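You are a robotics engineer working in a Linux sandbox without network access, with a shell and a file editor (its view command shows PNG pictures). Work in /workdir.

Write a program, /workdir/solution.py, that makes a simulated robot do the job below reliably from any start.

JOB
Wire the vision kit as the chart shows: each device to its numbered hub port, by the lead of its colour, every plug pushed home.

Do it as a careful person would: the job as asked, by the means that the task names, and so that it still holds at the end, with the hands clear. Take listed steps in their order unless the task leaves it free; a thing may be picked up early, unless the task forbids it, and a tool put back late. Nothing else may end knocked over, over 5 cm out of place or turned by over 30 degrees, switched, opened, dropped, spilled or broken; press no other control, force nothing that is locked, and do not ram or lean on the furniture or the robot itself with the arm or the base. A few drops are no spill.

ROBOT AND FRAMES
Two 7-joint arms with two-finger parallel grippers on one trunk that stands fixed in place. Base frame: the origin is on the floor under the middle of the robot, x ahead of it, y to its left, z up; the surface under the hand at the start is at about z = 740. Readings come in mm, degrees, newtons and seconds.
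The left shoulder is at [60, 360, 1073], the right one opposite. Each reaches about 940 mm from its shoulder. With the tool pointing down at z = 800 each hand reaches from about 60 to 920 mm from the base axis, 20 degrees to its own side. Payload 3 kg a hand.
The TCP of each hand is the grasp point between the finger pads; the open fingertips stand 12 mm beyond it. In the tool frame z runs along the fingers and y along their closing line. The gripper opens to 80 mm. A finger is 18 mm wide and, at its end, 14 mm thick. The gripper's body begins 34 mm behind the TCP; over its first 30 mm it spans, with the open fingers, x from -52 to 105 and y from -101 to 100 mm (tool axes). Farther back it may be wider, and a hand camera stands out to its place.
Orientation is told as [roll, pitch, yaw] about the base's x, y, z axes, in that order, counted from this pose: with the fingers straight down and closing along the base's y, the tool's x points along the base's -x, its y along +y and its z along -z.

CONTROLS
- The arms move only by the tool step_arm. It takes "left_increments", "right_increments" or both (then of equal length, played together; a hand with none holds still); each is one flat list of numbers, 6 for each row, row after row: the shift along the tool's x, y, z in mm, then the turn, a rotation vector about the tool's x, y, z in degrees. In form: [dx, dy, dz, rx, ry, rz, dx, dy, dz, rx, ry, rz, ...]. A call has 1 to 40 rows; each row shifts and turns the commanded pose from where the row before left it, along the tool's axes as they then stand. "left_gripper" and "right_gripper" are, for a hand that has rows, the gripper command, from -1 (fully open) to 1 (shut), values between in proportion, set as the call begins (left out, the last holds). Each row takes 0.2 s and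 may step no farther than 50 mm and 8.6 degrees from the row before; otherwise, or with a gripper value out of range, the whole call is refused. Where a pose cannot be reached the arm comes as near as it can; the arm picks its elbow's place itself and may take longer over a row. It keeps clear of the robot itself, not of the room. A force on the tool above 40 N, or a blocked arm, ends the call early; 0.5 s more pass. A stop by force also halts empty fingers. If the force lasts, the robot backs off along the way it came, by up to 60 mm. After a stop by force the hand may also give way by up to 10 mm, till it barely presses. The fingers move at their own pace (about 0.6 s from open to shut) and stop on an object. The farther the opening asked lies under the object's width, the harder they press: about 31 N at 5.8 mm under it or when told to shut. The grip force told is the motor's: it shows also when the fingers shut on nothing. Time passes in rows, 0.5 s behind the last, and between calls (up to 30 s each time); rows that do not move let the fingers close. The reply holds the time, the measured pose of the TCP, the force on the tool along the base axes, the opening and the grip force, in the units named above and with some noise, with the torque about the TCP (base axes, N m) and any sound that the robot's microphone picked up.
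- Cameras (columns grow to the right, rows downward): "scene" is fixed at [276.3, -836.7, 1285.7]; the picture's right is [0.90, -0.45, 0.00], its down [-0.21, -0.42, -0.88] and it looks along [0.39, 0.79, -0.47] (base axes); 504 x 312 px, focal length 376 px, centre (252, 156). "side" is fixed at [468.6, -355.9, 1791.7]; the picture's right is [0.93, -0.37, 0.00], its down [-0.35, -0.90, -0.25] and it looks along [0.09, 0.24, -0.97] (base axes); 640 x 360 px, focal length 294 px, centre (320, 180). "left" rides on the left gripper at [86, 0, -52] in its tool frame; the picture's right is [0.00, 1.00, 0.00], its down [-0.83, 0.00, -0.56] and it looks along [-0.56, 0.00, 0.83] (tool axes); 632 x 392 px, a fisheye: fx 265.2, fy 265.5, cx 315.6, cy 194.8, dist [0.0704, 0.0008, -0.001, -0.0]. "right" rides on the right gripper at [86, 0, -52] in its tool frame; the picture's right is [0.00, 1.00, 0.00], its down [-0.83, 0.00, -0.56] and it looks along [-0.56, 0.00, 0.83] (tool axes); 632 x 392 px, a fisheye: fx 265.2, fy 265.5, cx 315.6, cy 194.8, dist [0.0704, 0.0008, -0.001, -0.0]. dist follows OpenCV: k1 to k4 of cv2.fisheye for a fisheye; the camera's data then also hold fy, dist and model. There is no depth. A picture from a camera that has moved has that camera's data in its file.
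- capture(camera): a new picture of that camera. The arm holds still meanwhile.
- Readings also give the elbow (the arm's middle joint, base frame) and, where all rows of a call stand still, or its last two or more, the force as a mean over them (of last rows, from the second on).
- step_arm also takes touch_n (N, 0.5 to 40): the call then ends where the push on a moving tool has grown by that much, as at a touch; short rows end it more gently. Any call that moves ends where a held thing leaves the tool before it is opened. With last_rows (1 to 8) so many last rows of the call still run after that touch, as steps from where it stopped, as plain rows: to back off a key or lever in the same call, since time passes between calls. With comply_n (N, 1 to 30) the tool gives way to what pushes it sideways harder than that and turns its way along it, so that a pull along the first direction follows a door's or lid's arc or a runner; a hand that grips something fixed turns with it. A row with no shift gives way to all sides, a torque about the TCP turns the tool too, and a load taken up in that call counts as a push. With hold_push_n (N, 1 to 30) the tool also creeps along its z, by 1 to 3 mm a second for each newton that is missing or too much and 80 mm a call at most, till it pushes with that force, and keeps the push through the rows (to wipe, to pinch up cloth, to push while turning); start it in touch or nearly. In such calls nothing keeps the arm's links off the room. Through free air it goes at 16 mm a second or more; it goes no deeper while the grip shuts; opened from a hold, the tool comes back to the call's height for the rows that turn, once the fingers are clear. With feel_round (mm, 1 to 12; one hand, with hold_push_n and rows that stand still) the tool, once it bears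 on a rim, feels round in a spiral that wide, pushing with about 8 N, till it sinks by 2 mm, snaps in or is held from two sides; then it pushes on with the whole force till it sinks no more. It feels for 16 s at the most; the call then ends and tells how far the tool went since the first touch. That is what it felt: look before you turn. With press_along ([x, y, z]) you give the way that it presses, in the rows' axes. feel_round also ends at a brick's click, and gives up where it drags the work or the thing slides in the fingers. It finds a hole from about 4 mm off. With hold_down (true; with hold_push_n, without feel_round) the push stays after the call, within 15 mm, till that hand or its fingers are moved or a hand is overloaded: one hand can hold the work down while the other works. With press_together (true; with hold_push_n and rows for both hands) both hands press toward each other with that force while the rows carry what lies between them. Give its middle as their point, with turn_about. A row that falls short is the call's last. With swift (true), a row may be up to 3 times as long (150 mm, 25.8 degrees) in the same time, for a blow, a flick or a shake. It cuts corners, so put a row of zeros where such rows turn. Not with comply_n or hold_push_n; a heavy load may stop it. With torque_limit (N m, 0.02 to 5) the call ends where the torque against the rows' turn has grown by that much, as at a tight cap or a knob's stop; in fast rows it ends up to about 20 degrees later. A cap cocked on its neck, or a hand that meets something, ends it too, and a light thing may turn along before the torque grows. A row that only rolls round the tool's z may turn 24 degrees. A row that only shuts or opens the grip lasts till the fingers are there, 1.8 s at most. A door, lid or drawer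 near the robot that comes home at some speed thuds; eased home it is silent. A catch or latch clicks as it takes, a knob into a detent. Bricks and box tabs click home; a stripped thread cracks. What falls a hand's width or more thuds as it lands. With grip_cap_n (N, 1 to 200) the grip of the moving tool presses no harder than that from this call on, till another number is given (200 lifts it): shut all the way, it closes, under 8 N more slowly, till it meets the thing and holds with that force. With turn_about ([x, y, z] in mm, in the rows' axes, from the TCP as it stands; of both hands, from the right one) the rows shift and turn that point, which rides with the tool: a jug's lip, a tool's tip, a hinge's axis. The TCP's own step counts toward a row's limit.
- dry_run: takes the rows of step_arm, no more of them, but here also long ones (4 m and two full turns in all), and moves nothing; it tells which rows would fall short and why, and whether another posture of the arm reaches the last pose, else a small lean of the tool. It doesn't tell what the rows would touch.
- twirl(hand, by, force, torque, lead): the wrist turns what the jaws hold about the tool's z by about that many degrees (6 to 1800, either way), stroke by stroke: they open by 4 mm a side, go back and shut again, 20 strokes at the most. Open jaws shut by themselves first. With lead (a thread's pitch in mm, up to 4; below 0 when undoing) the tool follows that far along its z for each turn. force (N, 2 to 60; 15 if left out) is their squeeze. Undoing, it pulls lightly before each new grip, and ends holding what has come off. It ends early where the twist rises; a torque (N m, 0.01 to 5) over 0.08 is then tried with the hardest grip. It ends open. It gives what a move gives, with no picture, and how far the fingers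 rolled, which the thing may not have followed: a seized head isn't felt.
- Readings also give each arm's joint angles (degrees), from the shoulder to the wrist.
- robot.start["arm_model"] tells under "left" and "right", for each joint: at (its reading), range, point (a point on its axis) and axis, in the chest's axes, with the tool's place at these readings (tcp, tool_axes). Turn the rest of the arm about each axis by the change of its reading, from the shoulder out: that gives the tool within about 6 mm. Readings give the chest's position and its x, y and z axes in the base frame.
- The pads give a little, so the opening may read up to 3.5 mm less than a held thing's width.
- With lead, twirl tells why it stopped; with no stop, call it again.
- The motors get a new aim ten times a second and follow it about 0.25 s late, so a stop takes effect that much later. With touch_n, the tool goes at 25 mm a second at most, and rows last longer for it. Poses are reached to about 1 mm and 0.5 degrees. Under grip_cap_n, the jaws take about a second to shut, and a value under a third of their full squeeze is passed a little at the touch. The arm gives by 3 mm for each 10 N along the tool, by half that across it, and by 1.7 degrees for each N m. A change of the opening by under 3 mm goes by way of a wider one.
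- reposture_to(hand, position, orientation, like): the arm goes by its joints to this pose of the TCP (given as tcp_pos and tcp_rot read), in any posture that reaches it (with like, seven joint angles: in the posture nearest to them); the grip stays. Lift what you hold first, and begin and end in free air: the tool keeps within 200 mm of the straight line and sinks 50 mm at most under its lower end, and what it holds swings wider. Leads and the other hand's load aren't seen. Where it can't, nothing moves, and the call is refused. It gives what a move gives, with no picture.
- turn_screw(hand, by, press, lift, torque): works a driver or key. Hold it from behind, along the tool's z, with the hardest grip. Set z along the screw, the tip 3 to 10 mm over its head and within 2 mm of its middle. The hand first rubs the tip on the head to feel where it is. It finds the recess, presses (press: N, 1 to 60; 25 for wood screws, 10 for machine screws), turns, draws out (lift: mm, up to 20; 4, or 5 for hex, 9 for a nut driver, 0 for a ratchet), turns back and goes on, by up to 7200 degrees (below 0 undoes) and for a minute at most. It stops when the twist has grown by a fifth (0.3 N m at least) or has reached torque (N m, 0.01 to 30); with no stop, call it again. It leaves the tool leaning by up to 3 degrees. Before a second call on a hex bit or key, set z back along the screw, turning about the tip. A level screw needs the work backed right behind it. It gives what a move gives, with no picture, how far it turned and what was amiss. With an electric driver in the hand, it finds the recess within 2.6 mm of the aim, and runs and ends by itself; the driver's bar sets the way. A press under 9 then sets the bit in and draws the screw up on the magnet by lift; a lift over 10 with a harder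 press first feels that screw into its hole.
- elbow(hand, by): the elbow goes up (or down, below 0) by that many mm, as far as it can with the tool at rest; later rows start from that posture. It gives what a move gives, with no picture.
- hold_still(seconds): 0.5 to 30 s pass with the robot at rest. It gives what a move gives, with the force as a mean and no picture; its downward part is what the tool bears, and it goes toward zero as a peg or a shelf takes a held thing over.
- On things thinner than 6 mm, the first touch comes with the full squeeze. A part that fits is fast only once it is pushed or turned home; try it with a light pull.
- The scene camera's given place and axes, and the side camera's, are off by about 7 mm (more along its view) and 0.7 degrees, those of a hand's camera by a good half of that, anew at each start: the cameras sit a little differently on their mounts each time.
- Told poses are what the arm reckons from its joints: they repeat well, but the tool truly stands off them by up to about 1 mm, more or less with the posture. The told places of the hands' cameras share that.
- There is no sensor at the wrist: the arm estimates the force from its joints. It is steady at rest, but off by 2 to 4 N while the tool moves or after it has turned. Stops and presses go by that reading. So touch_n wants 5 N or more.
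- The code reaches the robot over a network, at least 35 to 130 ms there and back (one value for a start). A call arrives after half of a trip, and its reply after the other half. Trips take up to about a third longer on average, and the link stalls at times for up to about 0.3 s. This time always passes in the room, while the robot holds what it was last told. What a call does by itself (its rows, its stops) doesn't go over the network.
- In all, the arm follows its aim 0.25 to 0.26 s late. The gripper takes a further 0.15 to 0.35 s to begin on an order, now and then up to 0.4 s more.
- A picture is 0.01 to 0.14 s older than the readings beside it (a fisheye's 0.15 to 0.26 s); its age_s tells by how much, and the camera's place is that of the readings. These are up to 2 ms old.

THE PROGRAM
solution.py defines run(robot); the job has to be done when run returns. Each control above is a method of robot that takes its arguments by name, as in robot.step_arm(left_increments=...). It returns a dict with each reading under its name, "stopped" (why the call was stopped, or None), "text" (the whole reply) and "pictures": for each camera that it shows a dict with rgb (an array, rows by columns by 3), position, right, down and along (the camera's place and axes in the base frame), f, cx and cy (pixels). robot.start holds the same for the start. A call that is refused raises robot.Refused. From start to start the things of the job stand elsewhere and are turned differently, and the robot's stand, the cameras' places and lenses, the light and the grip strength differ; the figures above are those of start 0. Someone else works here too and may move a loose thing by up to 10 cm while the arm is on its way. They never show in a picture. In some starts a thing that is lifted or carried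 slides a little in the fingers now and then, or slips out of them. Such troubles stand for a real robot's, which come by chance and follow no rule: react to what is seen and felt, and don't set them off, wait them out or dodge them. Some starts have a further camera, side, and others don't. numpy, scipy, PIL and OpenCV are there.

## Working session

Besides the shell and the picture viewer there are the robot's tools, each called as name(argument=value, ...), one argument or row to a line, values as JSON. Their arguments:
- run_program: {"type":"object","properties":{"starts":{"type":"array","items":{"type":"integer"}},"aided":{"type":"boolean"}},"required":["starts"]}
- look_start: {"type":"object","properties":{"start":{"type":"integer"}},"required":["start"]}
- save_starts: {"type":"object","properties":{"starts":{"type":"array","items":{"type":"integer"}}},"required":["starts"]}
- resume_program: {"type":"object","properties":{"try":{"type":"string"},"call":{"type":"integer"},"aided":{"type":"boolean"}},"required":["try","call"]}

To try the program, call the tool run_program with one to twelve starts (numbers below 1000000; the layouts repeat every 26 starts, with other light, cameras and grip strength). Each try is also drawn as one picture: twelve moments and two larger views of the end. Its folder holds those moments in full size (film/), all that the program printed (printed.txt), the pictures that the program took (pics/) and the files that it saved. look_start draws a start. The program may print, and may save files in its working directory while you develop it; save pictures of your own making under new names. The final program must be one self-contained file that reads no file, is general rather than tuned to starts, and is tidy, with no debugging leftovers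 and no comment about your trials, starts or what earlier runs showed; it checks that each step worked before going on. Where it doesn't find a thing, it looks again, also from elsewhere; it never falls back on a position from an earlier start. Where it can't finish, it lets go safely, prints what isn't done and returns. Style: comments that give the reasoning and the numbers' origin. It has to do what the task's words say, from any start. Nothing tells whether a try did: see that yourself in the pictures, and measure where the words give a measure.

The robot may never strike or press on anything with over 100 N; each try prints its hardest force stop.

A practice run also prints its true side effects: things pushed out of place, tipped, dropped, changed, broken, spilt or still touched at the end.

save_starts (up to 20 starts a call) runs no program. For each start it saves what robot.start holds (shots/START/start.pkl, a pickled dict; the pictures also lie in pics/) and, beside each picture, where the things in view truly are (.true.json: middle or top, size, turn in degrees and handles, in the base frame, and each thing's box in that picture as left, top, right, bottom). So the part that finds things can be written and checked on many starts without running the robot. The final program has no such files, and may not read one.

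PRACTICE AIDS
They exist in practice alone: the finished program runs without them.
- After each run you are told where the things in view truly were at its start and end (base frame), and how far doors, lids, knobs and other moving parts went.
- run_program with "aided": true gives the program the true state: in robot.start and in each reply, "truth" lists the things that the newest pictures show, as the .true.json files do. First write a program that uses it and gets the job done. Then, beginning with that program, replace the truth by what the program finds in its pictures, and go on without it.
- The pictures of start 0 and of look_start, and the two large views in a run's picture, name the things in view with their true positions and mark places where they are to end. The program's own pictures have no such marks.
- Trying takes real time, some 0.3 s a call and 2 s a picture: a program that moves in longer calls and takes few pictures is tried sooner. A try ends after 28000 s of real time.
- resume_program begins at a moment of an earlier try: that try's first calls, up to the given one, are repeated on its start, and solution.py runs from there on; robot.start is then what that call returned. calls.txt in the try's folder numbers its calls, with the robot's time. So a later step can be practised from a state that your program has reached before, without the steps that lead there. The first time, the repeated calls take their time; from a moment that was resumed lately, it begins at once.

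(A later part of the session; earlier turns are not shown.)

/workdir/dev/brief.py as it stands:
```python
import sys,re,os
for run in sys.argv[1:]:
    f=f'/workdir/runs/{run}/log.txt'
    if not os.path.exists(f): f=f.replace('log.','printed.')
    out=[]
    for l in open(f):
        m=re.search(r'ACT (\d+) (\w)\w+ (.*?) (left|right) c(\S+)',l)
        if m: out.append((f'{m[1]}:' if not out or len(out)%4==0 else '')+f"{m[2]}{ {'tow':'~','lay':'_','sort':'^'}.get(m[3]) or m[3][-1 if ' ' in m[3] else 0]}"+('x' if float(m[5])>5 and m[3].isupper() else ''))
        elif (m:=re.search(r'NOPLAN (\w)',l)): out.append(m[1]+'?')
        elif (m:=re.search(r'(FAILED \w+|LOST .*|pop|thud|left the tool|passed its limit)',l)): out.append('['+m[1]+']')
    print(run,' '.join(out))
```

run_program(
  starts=[315670,597796,55488,217719,502241,85150,646002,821094,634056,294635,656149,563751],
)

```text
start 315670: the program ran to its end; ended at 770 s after 460 calls; force stops 0; side effects: none; picture: runs/037_start315670/film.png
truly, at the start (base frame, mm): yellow lead middle [624.0, -43.0, 743.0]; yellow plug middle [687.0, 56.0, 746.0], turned -45.0 degrees; yellow plug middle [722.0, 22.0, 746.0], turned -45.0 degrees; red lead middle [709.0, 179.0, 743.0]; red plug middle [733.0, 295.0, 746.0], turned -23.0 degrees; red plug middle [777.0, 275.0, 746.0], turned -23.0 degrees; white lead middle [630.0, -153.0, 743.0]; white plug middle [688.0, -51.0, 746.0], turned -42.0 degrees; white plug middle [724.0, -83.0, 746.0], turned -42.0 degrees; green lead middle [646.0, 134.0, 744.0]; green plug middle [759.0, 162.0, 747.0], turned -88.0 degrees; green plug middle [764.0, 115.0, 747.0], turned -89.0 degrees; purple lead middle [644.0, -284.0, 744.0]; purple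 plug middle [759.0, -252.0, 747.0], turned -86.0 degrees; purple plug middle [759.0, -301.0, 746.0], turned -85.0 degrees; blue lead middle [664.0, -257.0, 744.0]
truly, at the end (base frame, mm): yellow lead middle [684.0, 161.0, 766.0]; yellow plug middle [776.0, 290.0, 785.0], turned -90.0 degrees; yellow plug middle [776.0, 35.0, 785.0], turned -90.0 degrees; red lead middle [679.0, 87.0, 764.0]; red plug middle [776.0, 205.0, 785.0], turned -89.0 degrees; red plug middle [775.0, -33.0, 786.0], turned -90.0 degrees; white lead middle [672.0, 25.0, 761.0]; white plug middle [776.0, 120.0, 785.0], turned -89.0 degrees; white plug middle [776.0, -67.0, 785.0], turned -90.0 degrees; green lead middle [677.0, -107.0, 763.0]; green plug middle [776.0, 1.0, 785.0], turned -90.0 degrees; green plug middle [776.0, -220.0, 785.0], turned -90.0 degrees; purple lead middle [674.0, -202.0, 763.0]; purple plug middle [776.0, -101.0, 785.0], turned -90.0 degrees; purple plug middle [776.0, -305.0, 785.0], turned -90.0 degrees; blue lead middle [683.0, -261.0, 767.0]
All twelve plugs are home as the chart shows.

start 597796: the program ran to its end; ended at 779 s after 459 calls; force stops 0; side effects: none; picture: runs/037_start597796/film.png
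truly, at the start (base frame, mm): yellow lead middle [624.0, -43.0, 743.0]; yellow plug middle [687.0, 56.0, 746.0], turned -45.0 degrees; yellow plug middle [722.0, 22.0, 746.0], turned -45.0 degrees; red lead middle [709.0, 179.0, 743.0]; red plug middle [733.0, 295.0, 746.0], turned -23.0 degrees; red plug middle [777.0, 275.0, 746.0], turned -23.0 degrees; white lead middle [630.0, -153.0, 743.0]; white plug middle [688.0, -51.0, 746.0], turned -42.0 degrees; white plug middle [724.0, -83.0, 746.0], turned -42.0 degrees; green lead middle [646.0, 134.0, 744.0]; green plug middle [759.0, 162.0, 747.0], turned -88.0 degrees; green plug middle [764.0, 115.0, 747.0], turned -89.0 degrees; purple lead middle [644.0, -284.0, 744.0]; purple plug middle [759.0, -252.0, 747.0], turned -86.0 degrees; purple plug middle [759.0, -301.0, 746.0], turned -85.0 degrees; blue lead middle [664.0, -257.0, 744.0]
truly, at the end (base frame, mm): yellow lead middle [684.0, 161.0, 766.0]; yellow plug middle [776.0, 290.0, 785.0], turned -90.0 degrees; yellow plug middle [776.0, 35.0, 785.0], turned -90.0 degrees; red lead middle [679.0, 87.0, 764.0]; red plug middle [776.0, 205.0, 785.0], turned -90.0 degrees; red plug middle [776.0, -33.0, 785.0], turned -90.0 degrees; white lead middle [672.0, 26.0, 761.0]; white plug middle [776.0, 120.0, 785.0], turned -90.0 degrees; white plug middle [776.0, -67.0, 785.0], turned -90.0 degrees; green lead middle [677.0, -109.0, 763.0]; green plug middle [776.0, 1.0, 785.0], turned -90.0 degrees; green plug middle [776.0, -220.0, 785.0], turned -90.0 degrees; purple lead middle [674.0, -203.0, 764.0]; purple plug middle [776.0, -101.0, 785.0], turned -90.0 degrees; purple plug middle [776.0, -305.0, 785.0], turned -90.0 degrees; blue lead middle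 [683.0, -260.0, 768.0]
All twelve plugs are home as the chart shows.

start 55488: the program ran to its end; ended at 746 s after 455 calls; force stops 0; side effects: none; picture: runs/037_start55488/film.png
truly, at the start (base frame, mm): yellow lead middle [624.0, -43.0, 743.0]; yellow plug middle [687.0, 56.0, 746.0], turned -45.0 degrees; yellow plug middle [722.0, 22.0, 746.0], turned -45.0 degrees; red lead middle [709.0, 179.0, 743.0]; red plug middle [733.0, 295.0, 746.0], turned -23.0 degrees; red plug middle [777.0, 275.0, 746.0], turned -23.0 degrees; white lead middle [630.0, -153.0, 743.0]; white plug middle [688.0, -51.0, 746.0], turned -42.0 degrees; white plug middle [724.0, -83.0, 746.0], turned -42.0 degrees; green lead middle [646.0, 134.0, 744.0]; green plug middle [759.0, 162.0, 747.0], turned -88.0 degrees; green plug middle [764.0, 115.0, 747.0], turned -89.0 degrees; purple lead middle [644.0, -284.0, 744.0]; purple plug middle [759.0, -252.0, 747.0], turned -86.0 degrees; purple plug middle [759.0, -301.0, 746.0], turned -85.0 degrees; blue lead middle [664.0, -257.0, 744.0]
truly, at the end (base frame, mm): yellow lead middle [684.0, 161.0, 766.0]; yellow plug middle [776.0, 290.0, 785.0], turned -90.0 degrees; yellow plug middle [776.0, 35.0, 785.0], turned -90.0 degrees; red lead middle [679.0, 88.0, 764.0]; red plug middle [776.0, 205.0, 785.0], turned -90.0 degrees; red plug middle [776.0, -33.0, 785.0], turned -90.0 degrees; white lead middle [672.0, 25.0, 760.0]; white plug middle [776.0, 120.0, 785.0], turned -90.0 degrees; white plug middle [776.0, -67.0, 785.0], turned -90.0 degrees; green lead middle [677.0, -108.0, 762.0]; green plug middle [776.0, 1.0, 785.0], turned -90.0 degrees; green plug middle [776.0, -220.0, 785.0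], turned -90.0 degrees; purple lead middle [674.0, -202.0, 763.0]; purple plug middle [776.0, -101.0, 785.0], turned -90.0 degrees; purple plug middle [776.0, -305.0, 785.0], turned -90.0 degrees; blue lead middle [683.0, -259.0, 767.0]
All twelve plugs are home as the chart shows.

start 217719: the program ran to its end; ended at 882 s after 520 calls; force stops 0; side effects: none; picture: runs/037_start217719/film.png
truly, at the start (base frame, mm): yellow lead middle [627.0, -40.0, 743.0]; yellow plug middle [698.0, 55.0, 746.0], turned -47.0 degrees; yellow plug middle [729.0, 17.0, 746.0], turned -49.0 degrees; red lead middle [634.0, 263.0, 743.0]; red plug middle [747.0, 299.0, 746.0], turned -84.0 degrees; red plug middle [752.0, 252.0, 746.0], turned -84.0 degrees; white lead middle [634.0, -171.0, 757.0]; white plug middle [704.0, -79.0, 747.0], turned -129.0 degrees; white plug middle [724.0, -103.0, 746.0], turned 6.0 degrees; green lead middle [600.0, 101.0, 743.0]; green plug middle [682.0, 186.0, 746.0], turned -56.0 degrees; green plug middle [709.0, 146.0, 746.0], turned -56.0 degrees; purple lead middle [669.0, -422.0, 743.0]; purple plug middle [676.0, -304.0, 746.0], turned -15.0 degrees; purple plug middle [723.0, -316.0, 746.0], turned -15.0 degrees; blue lead middle [665.0, -279.0, 743.0]
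truly, at the end (base frame, mm): yellow lead middle [684.0, 162.0, 765.0]; yellow plug middle [776.0, 290.0, 785.0], turned -90.0 degrees; yellow plug middle [776.0, 35.0, 785.0], turned -90.0 degrees; red lead middle [679.0, 87.0, 764.0]; red plug middle [776.0, 205.0, 785.0], turned -90.0 degrees; red plug middle [776.0, -33.0, 785.0], turned -90.0 degrees; white lead middle [673.0, 29.0, 760.0]; white plug middle [776.0, 120.0, 785.0], turned -90.0 degrees; white plug middle [776.0, -67.0, 785.0], turned -90.0 degrees; green lead middle [677.0, -108.0, 762.0]; green plug middle [776.0, 1.0, 785.0], turned -90.0 degrees; green plug middle [776.0, -220.0, 785.0], turned -90.0 degrees; purple lead middle [674.0, -200.0, 762.0]; purple plug middle [776.0, -101.0, 785.0], turned -90.0 degrees; purple plug middle [776.0, -305.0, 785.0], turned -90.0 degrees; blue lead middle [685.0, -256.0, 770.0]
All twelve plugs are home as the chart shows.

start 502241: the program ran to its end; ended at 695 s after 406 calls; force stops 0; side effects: none; picture: runs/037_start502241/film.png
truly, at the start (base frame, mm): yellow lead middle [649.0, 113.0, 743.0]; yellow plug middle [739.0, 198.0, 746.0], turned -56.0 degrees; yellow plug middle [751.0, 154.0, 746.0], turned -48.0 degrees; red lead middle [505.0, 304.0, 739.0]; red plug middle [580.0, 396.0, 746.0], turned -51.0 degrees; red plug middle [610.0, 358.0, 746.0], turned -51.0 degrees; white lead middle [627.0, 19.0, 744.0]; white plug middle [723.0, 82.0, 747.0], turned -69.0 degrees; white plug middle [745.0, 44.0, 746.0], turned -69.0 degrees; green lead middle [604.0, 103.0, 746.0]; green plug middle [615.0, 218.0, 746.0], turned -18.0 degrees; green plug middle [659.0, 210.0, 747.0], turned -16.0 degrees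; purple lead middle [643.0, -320.0, 743.0]; purple plug middle [685.0, -210.0, 746.0], turned -33.0 degrees; purple plug middle [726.0, -237.0, 746.0], turned -33.0 degrees; blue lead middle [605.0, -166.0, 743.0]
truly, at the end (base frame, mm): yellow lead middle [684.0, 262.0, 765.0]; yellow plug middle [776.0, 390.0, 785.0], turned -90.0 degrees; yellow plug middle [776.0, 135.0, 785.0], turned -90.0 degrees; red lead middle [680.0, 185.0, 763.0]; red plug middle [776.0, 305.0, 785.0], turned -89.0 degrees; red plug middle [776.0, 67.0, 785.0], turned -90.0 degrees; white lead middle [701.0, 129.0, 771.0]; white plug middle [776.0, 33.0, 785.0], turned -90.0 degrees; white plug middle [776.0, 220.0, 785.0], turned 90.0 degrees; green lead middle [678.0, -10.0, 760.0]; green plug middle [776.0, 101.0, 785.0], turned -90.0 degrees; green plug middle [776.0, -120.0, 785.0], turned -90.0 degrees; purple lead middle [674.0, -100.0, 762.0]; purple plug middle [776.0, -1.0, 785.0], turned -90.0 degrees; purple plug middle [776.0, -205.0, 786.0], turned -90.0 degrees; blue lead middle [683.0, -160.0, 767.0]
All twelve plugs are home as the chart shows.

start 85150: the program ran to its end; ended at 737 s after 412 calls; force stops 0; side effects: none; picture: runs/037_start85150/film.png
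truly, at the start (base frame, mm): yellow lead middle [609.0, -1.0, 743.0]; yellow plug middle [715.0, 50.0, 746.0], turned -76.0 degrees; yellow plug middle [727.0, 3.0, 746.0], turned -76.0 degrees; red lead middle [511.0, 226.0, 740.0]; red plug middle [617.0, 277.0, 746.0], turned -76.0 degrees; red plug middle [629.0, 231.0, 746.0], turned -76.0 degrees; white lead middle [628.0, -172.0, 743.0]; white plug middle [712.0, -89.0, 746.0], turned -57.0 degrees; white plug middle [738.0, -129.0, 746.0], turned -57.0 degrees; green lead middle [689.0, 25.0, 748.0]; green plug middle [734.0, 132.0, 746.0], turned -33.0 degrees; green plug middle [774.0, 106.0, 746.0], turned -33.0 degrees; purple lead middle [629.0, -439.0, 744.0]; purple plug middle [734.0, -383.0, 747.0], turned -75.0 degrees; purple plug middle [747.0, -430.0, 746.0], turned -72.0 degrees; blue lead middle [674.0, -377.0, 743.0]
truly, at the end (base frame, mm): yellow lead middle [683.0, 110.0, 764.0]; yellow plug middle [775.0, 239.0, 784.0], turned -89.0 degrees; yellow plug middle [776.0, -15.0, 785.0], turned -90.0 degrees; red lead middle [679.0, 35.0, 764.0]; red plug middle [776.0, 155.0, 785.0], turned -90.0 degrees; red plug middle [776.0, -83.0, 785.0], turned -90.0 degrees; white lead middle [672.0, -24.0, 761.0]; white plug middle [776.0, 70.0, 785.0], turned -90.0 degrees; white plug middle [776.0, -117.0, 785.0], turned -90.0 degrees; green lead middle [677.0, -156.0, 762.0]; green plug middle [776.0, -49.0, 785.0], turned -90.0 degrees; green plug middle [776.0, -270.0, 785.0], turned -90.0 degrees; purple lead middle [690.0, -251.0, 767.0]; purple plug middle [776.0, -355.0, 785.0], turned -90.0 degrees; purple plug middle [776.0, -151.0, 785.0], turned -90.0 degrees; blue lead middle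 [683.0, -310.0, 766.0]
All twelve plugs are home as the chart shows.

start 646002: the program ran to its end; ended at 904 s after 546 calls; force stops 0; side effects: none; picture: runs/037_start646002/film.png
truly, at the start (base frame, mm): yellow lead middle [593.0, -36.0, 744.0]; yellow plug middle [672.0, 55.0, 746.0], turned -53.0 degrees; yellow plug middle [701.0, 10.0, 747.0], turned -54.0 degrees; red lead middle [482.0, 238.0, 733.0]; red plug middle [593.0, 275.0, 746.0], turned -83.0 degrees; red plug middle [598.0, 227.0, 747.0], turned -83.0 degrees; white lead middle [617.0, -107.0, 743.0]; white plug middle [719.0, -46.0, 747.0], turned -68.0 degrees; white plug middle [733.0, -91.0, 746.0], turned -71.0 degrees; green lead middle [691.0, 8.0, 743.0]; green plug middle [725.0, 121.0, 746.0], turned -28.0 degrees; green plug middle [767.0, 98.0, 746.0], turned -28.0 degrees; purple lead middle [590.0, -321.0, 743.0]; purple plug middle [700.0, -279.0, 747.0], turned -78.0 degrees; purple plug middle [708.0, -326.0, 746.0], turned -78.0 degrees; blue lead middle [648.0, -267.0, 744.0]
truly, at the end (base frame, mm): yellow lead middle [684.0, 161.0, 766.0]; yellow plug middle [776.0, 290.0, 785.0], turned -90.0 degrees; yellow plug middle [776.0, 35.0, 785.0], turned -90.0 degrees; red lead middle [679.0, 85.0, 765.0]; red plug middle [776.0, 205.0, 785.0], turned -90.0 degrees; red plug middle [776.0, -33.0, 785.0], turned -90.0 degrees; white lead middle [672.0, 24.0, 760.0]; white plug middle [776.0, 120.0, 785.0], turned -89.0 degrees; white plug middle [775.0, -67.0, 784.0], turned -90.0 degrees; green lead middle [677.0, -108.0, 761.0]; green plug middle [776.0, 1.0, 785.0], turned -89.0 degrees; green plug middle [775.0, -220.0, 784.0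], turned -90.0 degrees; purple lead middle [673.0, -202.0, 764.0]; purple plug middle [776.0, -101.0, 785.0], turned -90.0 degrees; purple plug middle [776.0, -305.0, 786.0], turned -91.0 degrees; blue lead middle [705.0, -261.0, 781.0]
All twelve plugs are home as the chart shows.

start 821094: the program ran to its end; ended at 792 s after 453 calls; force stops 0; side effects: none; picture: runs/037_start821094/film.png
truly, at the start (base frame, mm): yellow lead middle [638.0, -19.0, 743.0]; yellow plug middle [698.0, 82.0, 746.0], turned -42.0 degrees; yellow plug middle [734.0, 49.0, 746.0], turned -42.0 degrees; red lead middle [655.0, 191.0, 743.0]; red plug middle [693.0, 304.0, 746.0], turned -30.0 degrees; red plug middle [733.0, 277.0, 746.0], turned -30.0 degrees; white lead middle [602.0, -122.0, 743.0]; white plug middle [697.0, -52.0, 746.0], turned -63.0 degrees; white plug middle [717.0, -95.0, 746.0], turned -66.0 degrees; green lead middle [654.0, 105.0, 744.0]; green plug middle [729.0, 192.0, 746.0], turned -51.0 degrees; green plug middle [751.0, 172.0, 746.0], turned -47.0 degrees; purple lead middle [671.0, -427.0, 744.0]; purple plug middle [682.0, -309.0, 747.0], turned -17.0 degrees; purple plug middle [740.0, -328.0, 746.0], turned -24.0 degrees; blue lead middle [670.0, -329.0, 743.0]
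truly, at the end (base frame, mm): yellow lead middle [684.0, 161.0, 766.0]; yellow plug middle [776.0, 290.0, 785.0], turned -90.0 degrees; yellow plug middle [776.0, 35.0, 785.0], turned -90.0 degrees; red lead middle [679.0, 85.0, 765.0]; red plug middle [776.0, 205.0, 785.0], turned -90.0 degrees; red plug middle [776.0, -33.0, 785.0], turned -90.0 degrees; white lead middle [672.0, 24.0, 761.0]; white plug middle [776.0, 120.0, 785.0], turned -90.0 degrees; white plug middle [776.0, -67.0, 785.0], turned -90.0 degrees; green lead middle [677.0, -109.0, 763.0]; green plug middle [776.0, 1.0, 785.0], turned -89.0 degrees; green plug middle [776.0, -220.0, 785.0], turned -90.0 degrees; purple lead middle [674.0, -200.0, 762.0]; purple plug middle [776.0, -101.0, 785.0], turned -90.0 degrees; purple plug middle [776.0, -305.0, 785.0], turned -90.0 degrees; blue lead middle [684.0, -261.0, 766.0]
All twelve plugs are home as the chart shows.

start 634056: the program ran to its end; ended at 753 s after 455 calls; force stops 0; side effects: none; picture: runs/037_start634056/film.png
truly, at the start (base frame, mm): yellow lead middle [673.0, -33.0, 743.0]; yellow plug middle [706.0, 80.0, 746.0], turned -28.0 degrees; yellow plug middle [748.0, 58.0, 746.0], turned -28.0 degrees; red lead middle [735.0, 301.0, 758.0]; red plug middle [811.0, 383.0, 746.0], turned -58.0 degrees; red plug middle [837.0, 342.0, 747.0], turned -58.0 degrees; white lead middle [630.0, -135.0, 744.0]; white plug middle [712.0, -51.0, 747.0], turned -56.0 degrees; white plug middle [740.0, -91.0, 746.0], turned -56.0 degrees; green lead middle [670.0, 83.0, 743.0]; green plug middle [713.0, 190.0, 746.0], turned -29.0 degrees; green plug middle [755.0, 167.0, 746.0], turned -29.0 degrees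; purple lead middle [651.0, -362.0, 744.0]; purple plug middle [760.0, -316.0, 747.0], turned -75.0 degrees; purple plug middle [767.0, -357.0, 746.0], turned -76.0 degrees; blue lead middle [663.0, -315.0, 744.0]
truly, at the end (base frame, mm): yellow lead middle [684.0, 162.0, 765.0]; yellow plug middle [776.0, 290.0, 786.0], turned -89.0 degrees; yellow plug middle [775.0, 35.0, 786.0], turned -90.0 degrees; red lead middle [683.0, 82.0, 775.0]; red plug middle [776.0, 205.0, 785.0], turned -90.0 degrees; red plug middle [776.0, -33.0, 785.0], turned -90.0 degrees; white lead middle [673.0, 27.0, 761.0]; white plug middle [776.0, 120.0, 785.0], turned -102.0 degrees; white plug middle [776.0, -67.0, 785.0], turned -90.0 degrees; green lead middle [677.0, -106.0, 763.0]; green plug middle [776.0, 1.0, 785.0], turned -90.0 degrees; green plug middle [776.0, -220.0, 786.0], turned -90.0 degrees; purple lead middle [674.0, -202.0, 763.0]; purple plug middle [776.0, -101.0, 785.0], turned -90.0 degrees; purple plug middle [776.0, -305.0, 785.0], turned -91.0 degrees; blue lead middle [683.0, -261.0, 768.0]
All twelve plugs are home as the chart shows.

start 294635: the program ran to its end; ended at 648 s after 403 calls; force stops 0; side effects: none; picture: runs/037_start294635/film.png
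truly, at the start (base frame, mm): yellow lead middle [623.0, 96.0, 743.0]; yellow plug middle [707.0, 179.0, 746.0], turned -57.0 degrees; yellow plug middle [733.0, 138.0, 746.0], turned -57.0 degrees; red lead middle [844.0, 341.0, 746.0]; red plug middle [814.0, 459.0, 747.0], turned -11.0 degrees; red plug middle [861.0, 449.0, 746.0], turned -11.0 degrees; white lead middle [596.0, -49.0, 743.0]; white plug middle [681.0, 33.0, 746.0], turned -58.0 degrees; white plug middle [707.0, -7.0, 746.0], turned -58.0 degrees; green lead middle [645.0, 237.0, 743.0]; green plug middle [751.0, 290.0, 746.0], turned -75.0 degrees; green plug middle [763.0, 244.0, 746.0], turned -75.0 degrees; purple lead middle [685.0, -312.0, 743.0]; purple plug middle [732.0, -203.0, 746.0], turned -35.0 degrees; purple plug middle [771.0, -231.0, 746.0], turned -35.0 degrees; blue lead middle [634.0, -194.0, 743.0]
truly, at the end (base frame, mm): yellow lead middle [684.0, 262.0, 766.0]; yellow plug middle [775.0, 390.0, 786.0], turned -90.0 degrees; yellow plug middle [776.0, 135.0, 785.0], turned -90.0 degrees; red lead middle [680.0, 176.0, 765.0]; red plug middle [776.0, 305.0, 785.0], turned -90.0 degrees; red plug middle [776.0, 67.0, 785.0], turned -90.0 degrees; white lead middle [672.0, 126.0, 761.0]; white plug middle [776.0, 220.0, 785.0], turned -90.0 degrees; white plug middle [776.0, 33.0, 785.0], turned -90.0 degrees; green lead middle [677.0, -8.0, 763.0]; green plug middle [776.0, 101.0, 785.0], turned -90.0 degrees; green plug middle [776.0, -120.0, 785.0], turned -90.0 degrees; purple lead middle [674.0, -103.0, 763.0]; purple plug middle [776.0, -1.0, 785.0], turned -90.0 degrees; purple plug middle [776.0, -205.0, 786.0], turned -90.0 degrees; blue lead middle [683.0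, -161.0, 768.0]
All twelve plugs are home as the chart shows.

start 656149: the program ran to its end; ended at 718 s after 434 calls; force stops 0; side effects: none; picture: runs/037_start656149/film.png
truly, at the start (base frame, mm): yellow lead middle [628.0, -4.0, 743.0]; yellow plug middle [720.0, 70.0, 746.0], turned -63.0 degrees; yellow plug middle [742.0, 28.0, 746.0], turned -63.0 degrees; red lead middle [684.0, 228.0, 743.0]; red plug middle [699.0, 346.0, 746.0], turned -19.0 degrees; red plug middle [744.0, 330.0, 746.0], turned -19.0 degrees; white lead middle [612.0, -154.0, 743.0]; white plug middle [687.0, -63.0, 746.0], turned -51.0 degrees; white plug middle [717.0, -100.0, 746.0], turned -51.0 degrees; green lead middle [570.0, 112.0, 743.0]; green plug middle [668.0, 177.0, 746.0], turned -68.0 degrees; green plug middle [686.0, 132.0, 746.0], turned -68.0 degrees; purple lead middle [688.0, -457.0, 743.0]; purple plug middle [723.0, -344.0, 746.0], turned -29.0 degrees; purple plug middle [765.0, -368.0, 746.0], turned -29.0 degrees; blue lead middle [615.0, -274.0, 743.0]
truly, at the end (base frame, mm): yellow lead middle [684.0, 162.0, 766.0]; yellow plug middle [776.0, 290.0, 785.0], turned -90.0 degrees; yellow plug middle [776.0, 35.0, 786.0], turned -90.0 degrees; red lead middle [679.0, 85.0, 766.0]; red plug middle [776.0, 205.0, 785.0], turned -90.0 degrees; red plug middle [776.0, -33.0, 785.0], turned -90.0 degrees; white lead middle [672.0, 26.0, 761.0]; white plug middle [776.0, 120.0, 785.0], turned -90.0 degrees; white plug middle [776.0, -67.0, 785.0], turned -90.0 degrees; green lead middle [677.0, -109.0, 763.0]; green plug middle [776.0, 1.0, 785.0], turned -90.0 degrees; green plug middle [776.0, -220.0, 785.0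], turned -91.0 degrees; purple lead middle [675.0, -200.0, 762.0]; purple plug middle [776.0, -101.0, 785.0], turned -90.0 degrees; purple plug middle [776.0, -305.0, 785.0], turned -90.0 degrees; blue lead middle [683.0, -261.0, 767.0]
All twelve plugs are home as the chart shows.

start 563751: the program ran to its end; ended at 678 s after 409 calls; force stops 0; side effects: none; picture: runs/037_start563751/film.png
truly, at the start (base frame, mm): yellow lead middle [629.0, 54.0, 743.0]; yellow plug middle [678.0, 162.0, 746.0], turned -36.0 degrees; yellow plug middle [717.0, 134.0, 746.0], turned -36.0 degrees; red lead middle [532.0, 326.0, 742.0]; red plug middle [608.0, 417.0, 746.0], turned -52.0 degrees; red plug middle [638.0, 379.0, 746.0], turned -52.0 degrees; white lead middle [601.0, -40.0, 744.0]; white plug middle [683.0, 42.0, 747.0], turned -56.0 degrees; white plug middle [711.0, 5.0, 746.0], turned -58.0 degrees; green lead middle [631.0, 166.0, 743.0]; green plug middle [701.0, 258.0, 746.0], turned -43.0 degrees; green plug middle [736.0, 225.0, 746.0], turned -43.0 degrees; purple lead middle [651.0, -339.0, 743.0]; purple plug middle [687.0, -226.0, 746.0], turned -30.0 degrees; purple plug middle [729.0, -250.0, 746.0], turned -30.0 degrees; blue lead middle [633.0, -180.0, 743.0]
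truly, at the end (base frame, mm): yellow lead middle [684.0, 261.0, 766.0]; yellow plug middle [776.0, 390.0, 785.0], turned -90.0 degrees; yellow plug middle [776.0, 135.0, 785.0], turned -90.0 degrees; red lead middle [679.0, 185.0, 765.0]; red plug middle [776.0, 305.0, 785.0], turned -90.0 degrees; red plug middle [776.0, 67.0, 785.0], turned -90.0 degrees; white lead middle [672.0, 126.0, 761.0]; white plug middle [776.0, 220.0, 785.0], turned -89.0 degrees; white plug middle [776.0, 33.0, 785.0], turned -90.0 degrees; green lead middle [677.0, -5.0, 763.0]; green plug middle [776.0, 101.0, 785.0], turned -90.0 degrees; green plug middle [776.0, -120.0, 785.0], turned -90.0 degrees; purple lead middle [674.0, -100.0, 763.0]; purple plug middle [776.0, -1.0, 785.0], turned -90.0 degrees; purple plug middle [776.0, -205.0, 786.0], turned -90.0 degrees; blue lead middle [683.0, -160.0, 767.0]
All twelve plugs are home as the chart shows.
```

```bash
cd /workdir/dev; python3 brief.py $(cd ../runs; ls -d 037_*); grep -h inward ../runs/037_*/log.txt
```

```text
037_start217719 55:b^ y^ y? b? 122:w~ w^ w^ w4 212:wI g2 gO p5 297:pE r3 r~ r!x [pop] r~ rC y1 439:yA b6 bB
037_start294635 55:b^ b? y^ y? 120:wI w4 g2 gO 196:p5 pE r^ r3 281:rC b6 bB y1 363:yA
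037_start315670 55:p^ b^ b? y^ y? wI w4 r^ 199:g~ g2 gO p5 290:pE r3 rC b6 379:bB y1 yA
037_start502241 55:b^ y^ y? b? 118:wI w4 [FAILED push] w4 176:g2 gO p5 pE 262:r3 rC y1 yA 344:b6 bB
037_start55488 55:p^ b^ y^ y? b? wI w4 r^ 199:g2 g_ gO p5 290:pE r3 rC b6 381:bB y1 yA
037_start563751 55:b^ y^ y? b? 123:wI w4 g_ g2 200:gO p5 pE r3 284:rC b6 bB y1 368:yA
037_start597796 55:p^ b^ y^ y? b? wI w4 r^ 200:g~ g2 gO p5 286:pE r3 rC y1 376:yA b6 bB
037_start634056 55:b^ b? y^ y? 121:wI w4 g2x g_ 201:gO p5 p~ pE 271:r^ r3 r_ rC 357:b6 bB y1 yA
037_start646002 55:p^ b? y^ b^ [left the tool] b~ b^ b? y? w4 wI g~ 255:g~ g~ g2 gO 339:p5 pE r3 rC 423:b6 bB y~ y1 507:yA
037_start656149 55:b^ b? y^ y? 121:wI w4 g^ g2 203:gO b^ p5 pE 283:r3x rC b6 bB 372:y1 yA
037_start821094 55:b^ b? y^ y? 121:wI w4 g~ g~ 199:g2 gO p5 pE 288:r3 r_ rC b6 373:bB y1 yA
037_start85150 55:b^ b? y^ y? 121:wI w4 g2x gO 200:p^ p5 pE r3 291:rC b6 bB y1 373:yA
[64 102s]     inward 3428 6610
[85 152s]     inward 3112 6301
[150 249s]     inward 3234 7473
[178 302s]     inward 2121 13259
[64 100s]     inward 2929 6619
[97 160s]     inward 3413 6388
[240 395s]     inward 392 1813
[64 100s]     inward 2542 5746
[84 140s]     inward 2880 5649
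[117 203s]     inward 3152 6501
[188 323s]     inward 3118 6647
[65 99s]     inward 3044 6630
[86 143s]     inward 3120 5918
[64 99s]     inward 2767 5908
[84 136s]     inward 3089 5893
[105 182s]     inward 3244 7050
[188 312s]     inward 2917 6882
[64 99s]     inward 3178 5978
[86 149s]     inward 3298 6599
[64 104s]     inward 2380 5562
[84 144s]     inward 3246 6477
[105 194s]     inward 3369 6844
[189 331s]     inward 3052 6535
[64 100s]     inward 3528 6902
[97 159s]     inward 2737 6421
[281 465s]     inward 3447 7171
[65 99s]     inward 2780 6127
[92 154s]     inward 3290 6345
[156 266s]     inward 1113 2734
[64 98s]     inward 2957 6266
[97 157s]     inward 2609 5437
[169 288s]     inward 2614 6382
[229 385s]     inward 2992 6677
[64 103s]     inward 3286 6523
[97 165s]     inward 3095 6278
[64 105s]     inward 3214 6873
[97 167s]     inward 3232 6694
[209 376s]     inward 1892 8139
```

```bash
cd /workdir/dev; cat build.sh; wc -l src/*; cat src/80_job.py
```

```text
#!/bin/bash
# usage: build.sh [final | extra.py]
cd /workdir
if [ "$1" = final ]; then cat dev/src/*.py | grep -v '#DEV$' > solution.py
else cat dev/src/*.py $1 dev/devtail.py > solution.py; cat dev/src/*.py $1 dev/devtail.py > dev/sol.py; fi
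python3 -m py_compile solution.py
  210 src/10_head.py
  190 src/20_view.py
  131 src/30_hand.py
  117 src/40_kit.py
  133 src/50_chart.py
  187 src/60_leads.py
  475 src/70_plan.py
  394 src/80_job.py
 1837 total
# --------------------------------------------------------------------------------------------
# Doing the job
# --------------------------------------------------------------------------------------------

MOST_ACTIONS = 60    # twelve are needed at the least


class Job:
    """What is known of the kit and the leads, and the steps that wire them."""

    def __init__(self, robot):
        # Until the kit is found, its frame only says which part of a picture is table.
        x, y, _ = np.mean([robot.start[f"{name}_tcp_pos"] for name in ("left", "right")], axis=0)
        self.hands = [Hand(robot, name, Pose([x + 230, y, TABLE_Z])) for name in ("left", "right")]
        self.first_views = [View(hand, robot.start["pictures"][hand.name]) for hand in self.hands]
        self.hand = None     # the one at work; the other is parked
        self.wiring = {}     # colour: its two sockets
        self.seated = {}     # socket: the grasp with which its plug was pushed home
        self.loose = {}      # colour: where its loose plugs were last seen
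        self.in_the_way = set()    # colours of the leads that are yet to be set aside
        self.tried = []      # the hand's pose at each grasp so far
        self.shifts = defaultdict(list)    # colour: how it was shifted since a plug of it went in
        self.daring = 0      # bits of other leads that the fingers may brush; grows when stuck

    def use(self, hand):
        """Make that hand the working one."""
        if hand is not self.hand:
            for other in self.hands:
                if other is not hand:
                    other.park()
            self.hand = hand
        return hand

    def empty_sockets(self, colour):
        return [socket for socket in self.wiring[colour] if socket not in self.seated]

    # ---- Getting ready

    def find_kit(self):
        """Locate the kit in the first pictures, or else from three more places."""
        views = self.first_views
        for shift in ((0, 120, 40), (0, -240, 0), (80, 120, 40), None):
            found = locate_kit(views)
            if found:
                kit = self.hands[0].kit @ found
                for hand in self.hands:
                    hand.kit = kit
                return
            if shift:
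                views = [hand.look_from(hand.pose().shifted(shift))
                         for hand in self.hands[::np.sign(shift[1])]]
        raise Trouble("the kit was not found")

    def calibrate_hand(self, hand):
        """Look at the sockets on the hand's side from four places, and calibrate on them."""
        self.use(hand)
        spots = [tool_pose((-110, hand.side * 200, 150), 0, 10),
                 *(tool_pose((-60, hand.side * y, 100), 0, 25) for y in (300, 180, 60))]
        for nudge in ((0, 0, 0), (-15, 30, 15), (-30, -25, 30)):
            views = [hand.look_from(spot.shifted(nudge)) for spot in spots]
            before = hand.kit, hand.mount
            if calibrate(hand, views):
                return views
            hand.kit, hand.mount = before
        raise Trouble(f"the {hand.name} camera could not be calibrated")

    def read_wiring(self, views):
        """Read the name plates, then the chart, until two readings of it agree."""
        plates, readings = read_plates(views), []
        for z in (130, 80):
            plates = plates or read_plates([
                self.use(hand).look_from(tool_pose((-70, hand.side * y, z), 0, 20))
                for hand in self.hands for y in (340, 255, 170)])
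        if not plates:
            raise Trouble("the name plates could not be read")
        # The chart leans back behind the hub; from these spots above the hub it fills the view.
        spots = (0, 70, 290), (0, 20, 300), (-40, 130, 310), (30, 50, 320), (-70, 0, 300)
        for hand, (x, y, z) in itertools.product(self.hands, spots):
            self.use(hand).rise()
            chart = read_chart(hand.look_from(tool_pose((x, hand.side * y, z), 0, 45)))
            if chart and chart in readings:
                return {colour: (plates[name], port) for colour, (name, port) in chart.items()}
            readings.append(chart)
        raise Trouble("the chart could not be read")

    # ---- Looking at the leads

    def scan(self, x, y):
        """All leads, as three views round that spot of the table show them."""
        base_y = self.hand.kit.outer([x, y, 0])[1]
        hand = self.use(max(self.hands, key=lambda h: h.side * base_y + 70 * (h is self.hand)))
        hand.rise()
        # The camera is 86 mm behind the TCP and sees forward from straight below itself.
        x, y = np.clip(x + 10, -200, -45), np.clip(y, -480, 480)
        views = []
        for back, aside in ((0, 55), (90, 0), (0, -55)):
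            pose = tool_pose((x - back, y + hand.side * aside, TRAVEL_Z))
            while not hand.reaches(pose):
                pose = pose.shifted([-5, 5 * hand.side, 0])
            views.append(hand.look_from(pose, opening=FULL_OPENING))
        hand.unwind()
        leads = {colour: Lead(views, colour) for colour in self.wiring}
        for colour, sockets in self.wiring.items():
            for socket in self.seated.keys() & sockets:
                if abs(SOCKETS[socket] - y) < 150 and not leads[colour].fills(socket):
                    log("LOST", socket)  #DEV
                    del self.seated[socket]
        return leads

    def note_plugs(self, lead, y):
        """Bring up to date where the lead's plugs lie within the range of a scan."""
        elsewhere = [at for at in self.loose.get(lead.colour, []) if abs(at[1] - y) > 170]
        here = [plug.pose.at for plug in lead.plugs]
        elsewhere = [at for at in elsewhere if all(length(at - seen) > 25 for seen in here)]
        self.loose[lead.colour] = (here + elsewhere)[:len(self.empty_sockets(lead.colour))]

    def survey(self):
        """Look over the whole row, from the working hand's end."""
        for y in self.hand.side * np.array([310, 105, -105, -310]):
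            for colour, lead in self.scan(-70, y).items():
                if self.empty_sockets(colour):
                    self.note_plugs(lead, y)

    def find(self, colour):
        """A scan that shows the lead's loose plugs from near by, if any does.

        One plug is enough: if its twin is hidden, moving the one will bring out the other.
        """
        known = self.loose.get(colour) or [seat_of(socket) for socket in self.empty_sockets(colour)]
        spots = np.vstack([np.mean(known, axis=0)[:2], lattice((-60, -200), range(-450, 451, 180))])
        for socket in self.seated.keys() & self.wiring[colour]:
            spots[0, 1] = np.clip(spots[0, 1], SOCKETS[socket] - TRAIL, SOCKETS[socket] + TRAIL)
            spots = spots[np.abs(spots[:, 1] - SOCKETS[socket]) < SPAN]
        for x, y in sorted(spots, key=lambda at: length(at - spots[0])):
            leads = self.scan(x, y)
            self.note_plugs(leads[colour], y)
            if leads[colour].plugs:
                middle = np.mean(self.loose[colour], axis=0)
                if abs(middle[1] - y) > 70 or abs(min(middle[0], -55) - min(x, -55)) > 70:
                    leads = self.scan(*middle[:2])
                    self.note_plugs(leads[colour], middle[1])
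            if leads[colour].plugs:
                break
        return leads

    def order(self):
        """The unfinished leads, the most urgent first.

        They are wired from the hub outward, so each one's second plug lies outside the cords
        wired so far. Of two that are as far out, the one that will bury fewer plugs is first;
        a wired cord stands 170 mm out from the kit.
        """
        def rank(colour):
            ends = [SOCKETS[socket] for socket in self.wiring[colour]]
            way = max((abs(at[1] - ends[0]) for at in self.loose[colour]), default=0)
            if colour in self.in_the_way:
                return 0, way
            buried = sum(min(ends) < y < max(ends) and x > -170
                         for other in self.loose.keys() - {colour} for x, y, _ in self.loose[other])
            begun = len(self.shifts[colour])
            return len(self.empty_sockets(colour)), abs(ends[0]), buried, -begun, way

        return sorted(filter(self.empty_sockets, self.wiring), key=rank)

    def lies_aside(self, lead):
        """Whether the lead's plugs and legs lie beyond the ends of the row."""
        side = np.sign(DEVICES[self.wiring[lead.colour][0]])
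        places = [at for plug in lead.plugs for at in (plug.pose.at, knee(plug))]
        return min((side * at[1] for at in places), default=0) > 410

    # ---- Handling them

    def take(self, plug, grasp, colour):
        """Lower the hand and shut it. True if it holds the plug or cord."""
        _, hand, pose, opening, held = grasp
        self.use(hand).rise()
        first_try = all(length(pose.at - tried.at) > 10 for tried in self.tried)
        self.tried.append(pose)
        up = -pose.axes[:, 2] if plug.cord is None else Z    # a seated plug may be held aslant
        hover = pose.shifted(75 * up)
        view = hand.look_from(hover.at_height(TRAVEL_Z), hover, opening=opening)
        target = plug.pose.outer(PLUG_CORE) if held else plug.cord[length(plug.cord - pose.at) < 20]
        depths = view.depth_in(colour, target)
        log("    hover", np.nansum(depths) / len(depths), np.mean(depths < -2.5), np.isnan(depths).mean())  #DEV
        if np.mean(depths < -2.5) > 0.3:
            return False    # it has been moved since the scan
        if hand.move(pose.shifted(22 * up), speed=70):
            hand.move(pose, speed=25, touch_n=9)
        if length(hand.pose().at - pose.at) > 2.5:
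            log("    blocked at", hand.pose().at - pose.at, hand.reading("force"))  #DEV
            return False
        log("    down", hand.pose().at - pose.at, hand.reading("force"))  #DEV
        if hand.pose().at[2] > pose.at[2] + 0.3:
            hand.move(pose, rest=1, touch_n=9)
        hand.grip(0)
        log("    grip", hand.opening(), hand.reading("finger_force"), hand.pose().at - pose.at, hand.reading("force"))  #DEV
        # A grip wider than the plug's sides may have caught a cord too, so try another first.
        return hand.holds(held) and not (first_try and hand.opening() > 14.5)

    def let_go(self, colour, opening=RELEASE_OPENING):
        """Open, wider still above the cords, and rise; shed the lead if it hangs on a finger."""
        hand, low = self.hand, self.hand.pose()
        hand.grip(min(max(opening, hand.opening() + 4), FULL_OPENING))
        hand.move(low.shifted(20 * Z), speed=60)
        hand.move(low.shifted(60 * Z), speed=50, opening=min(hand.opening() + 14, FULL_OPENING))
        for side in (1, -1, 1, -1):
            if not hand.look_from(hand.pose().at_height(TRAVEL_Z)).shows_hooked(colour):
                return
            log("HOOKED")  #DEV
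            self.shed(side)

    def shed(self, side):
        """Tip a lead off the ledge behind the pad of the finger on that side.

        At 65 degrees it slips on the rubber, and still falls clear of the lower finger.
        """
        level = tool_pose((-170, np.clip(self.hand.pose().at[1], -450, 450), TRAVEL_Z))
        rolled = level @ Pose(axes=turn(-65 * side * X))
        self.hand.move(level, rolled, rolled.shifted(-40 * Z), rolled, level, speed=120,
                       opening=FULL_OPENING)

    def set_down(self, route):
        """Carry what is held along the route, till it touches the table.

        Low over the table a cord can snag, so there the hand stops at a slight pull.
        """
        hand = self.hand
        feeling = {"touch_n": 8} if all(pose.at[2] <= CARRY_Z for pose in route) else {}
        if not hand.move(*route[:-1], speed=90, **feeling):
            route = [hand.pose().at_height(route[-1].at[2])]
        log("    carried", hand.opening())  #DEV
        if hand.opening() > 1:
            hand.move(route[-1].shifted(1.5 * Z), speed=25, touch_n=8)

    def keep_on_table(self, colour):
        """Draw a lead that is held near the edge back in, unless its legs are seen on the table.

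        Plugs that hang over the edge would pull it to the floor once it is let go.
        """
        held = self.hand.pose()
        if held.at[0] < 45 - BENCH_DEPTH and self.hand.opening() > 1:
            view = self.hand.look()
            x = view.at_height(np.argwhere(view.leads[colour])[:, ::-1], 0.0)[:, 0]
            log("    inward", np.sum((x > held.at[0] + 60) & (x < 0)), len(x))  #DEV
            if np.sum((x > held.at[0] + 60) & (x < 0)) < 100:
                log("FAILED edge")  #DEV
                safe = held.shifted(150 * X)
                self.set_down([held.at_height(40), safe.at_height(40), safe])

    def push_home(self, route):
        """Carry the plug to before its socket, feel for the hole and push. True if it snaps in."""
        hand, ready = self.hand, route[-1]
        if not (hand.move(*route[:-1], speed=120) and hand.holds(plug=True)):
            return False
        for reach in (4, 8):
            if not (hand.move(ready, speed=50) and hand.holds(plug=True)):
                return False
            hand.push(rows=3, feel_round=reach)
            log("    push", hand.pose().at - ready.at - STAND_OFF * X, hand.opening(), hand.reading("force"), [v for k, v in hand.reply.items() if "first touch" in k])  #DEV
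            if hand.heard("snap"):
                return True
        return False

    def leave_seated(self, socket, grasp):
        """Let go of a plug that is home, and back off along the fingers so as not to brush it."""
        hand = self.hand
        hand.grip(RELEASE_OPENING)
        self.seated[socket] = grasp._replace(pose=hand.pose(), opening=RELEASE_OPENING)
        hand.move(hand.pose() @ Pose(-60 * Z), speed=80)

    def deliver(self, plan, colour):
        """Plug the held plug in, or else lay it before its socket to take it afresh."""
        if self.push_home(plan.route):
            self.leave_seated(plan.socket, plan.grasp)
            return True
        log("FAILED push")  #DEV
        if self.hand.opening() > 1:
            back = self.hand.pose().shifted(-25 * X)
            spot = Pose((-110, back.at[1], lowest(28)), plan.grasp.held.axes.T)
            height = max(back.at[2], TRAVEL_Z)
            self.set_down([back, back.at_height(height), spot.at_height(height),
                           spot.at_height(40), spot])
        self.let_go(colour)
        return False

    def press_again(self):
        """Push the seated plugs once more: a tug that popped one may have loosened others."""
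        self.survey()
        colours = {socket: colour for colour, sockets in self.wiring.items() for socket in sockets}
        for socket, grasp in sorted(self.seated.items(), key=lambda seat: seat[1].hand.side):
            if self.take(seated_plug(socket), grasp, colours[socket]):
                self.hand.push(rows=6)
                log("PRESSED", socket, self.hand.pose().at - grasp.pose.at, self.hand.reading("force"))  #DEV
                self.leave_seated(socket, grasp)
                continue
            log("FAILED press", socket)  #DEV
            if self.hand.opening() < 10:
                del self.seated[socket]
            self.let_go(colours[socket])
        for hand in self.hands:
            hand.jolted = False

    def choose(self, leads, colour):
        """The lead to move, and how. One that lies across the due one would be taken along."""
        for other in self.wiring:
            across = other != colour and leads[colour].lies_under(other)
            if across and (plan := Planner(self, leads, other).make_way()):
                return other, plan
        return colour, Planner(self, leads, colour).best()

    def act(self, colour):
        """Do one thing toward wiring that lead. False if nothing can be done for it now."""
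        leads = self.find(colour)
        given_up = len(self.shifts[colour]) > 5
        if colour in self.in_the_way and (self.lies_aside(leads[colour]) or given_up):
            dev_scene(self, leads, colour, None)  #DEV
            self.in_the_way.remove(colour)
            self.shifts[colour].clear()
            return True
        colour, plan = self.choose(leads, colour)
        dev_scene(self, leads, colour, plan)  #DEV
        if not plan:
            return False
        hand, place = plan.grasp.hand, plan.plug.pose.at
        if not self.take(plan.plug, plan.grasp, colour):
            log("FAILED take")  #DEV
            hand.jolted |= plan.socket in self.seated
            self.let_go(colour)
            return True
        self.loose[colour] = [at for at in self.loose[colour] if at is not place]
        if self.seated.pop(plan.socket, None):
            hand.move(plan.route[0], speed=25)
            hand.jolted = False
        if plan.socket and self.deliver(plan, colour):
            self.shifts[colour].clear()
            return True
        if not plan.socket:
            self.shifts[colour].append(plan.action)
            self.set_down(plan.route)
            self.keep_on_table(colour)
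            self.let_go(colour, plan.release)
        self.loose[colour] = [hand.pose().outer(plan.grasp.pose.inner(place)) * [1, 1, 0]]
        return True

    def wire(self):
        """Do the whole job, or raise Trouble."""
        self.find_kit()
        views = [view for hand in self.hands[::-1] for view in self.calibrate_hand(hand)]
        self.wiring = self.read_wiring(views)
        self.survey()
        # The outermost devices' leads come last; till then they would be buried or run over.
        self.in_the_way = {colour for colour, (device, _) in self.wiring.items()
                           if abs(DEVICES[device]) == max(DEVICES.values())}
        for count in itertools.count():
            if any(hand.jolted for hand in self.hands):
                self.press_again()
            if not self.order():
                self.survey()
                if not self.order():
                    return
            if count == MOST_ACTIONS:
                raise Trouble("too many attempts failed")
            log("order", self.order())  #DEV
            for daring in (0, 15, 60, 250):
                self.daring = daring
                if any(self.act(colour) for colour in self.order()):
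                    self.hand.jolted |= daring > 15    # it may have trodden on a wired cord
                    break
            else:
                raise Trouble("the remaining plugs were not found or cannot be reached")

    def finish(self):
        """Let go of what is held, clear the hands, and tell what isn't done."""
        for hand in self.hands:
            if hand.reading("finger_force") > 10:
                hand.move(hand.pose().at_height(lowest(28)), touch_n=8)
                hand.grip(RELEASE_OPENING)
            hand.park()
        missing = [f"{colour} plug in {socket}"
                   for colour in self.wiring for socket in self.empty_sockets(colour)]
        if missing or not self.wiring:
            print("Not done:", ", ".join(missing) or "no lead is wired")
        else:
            print("All twelve plugs are home as the chart shows.")


def run(robot):
    job = Job(robot)
    try:
        job.wire()
    except (Trouble, robot.Refused) as trouble:
        print("Stopped:", trouble)
    finally:
        job.finish()
```

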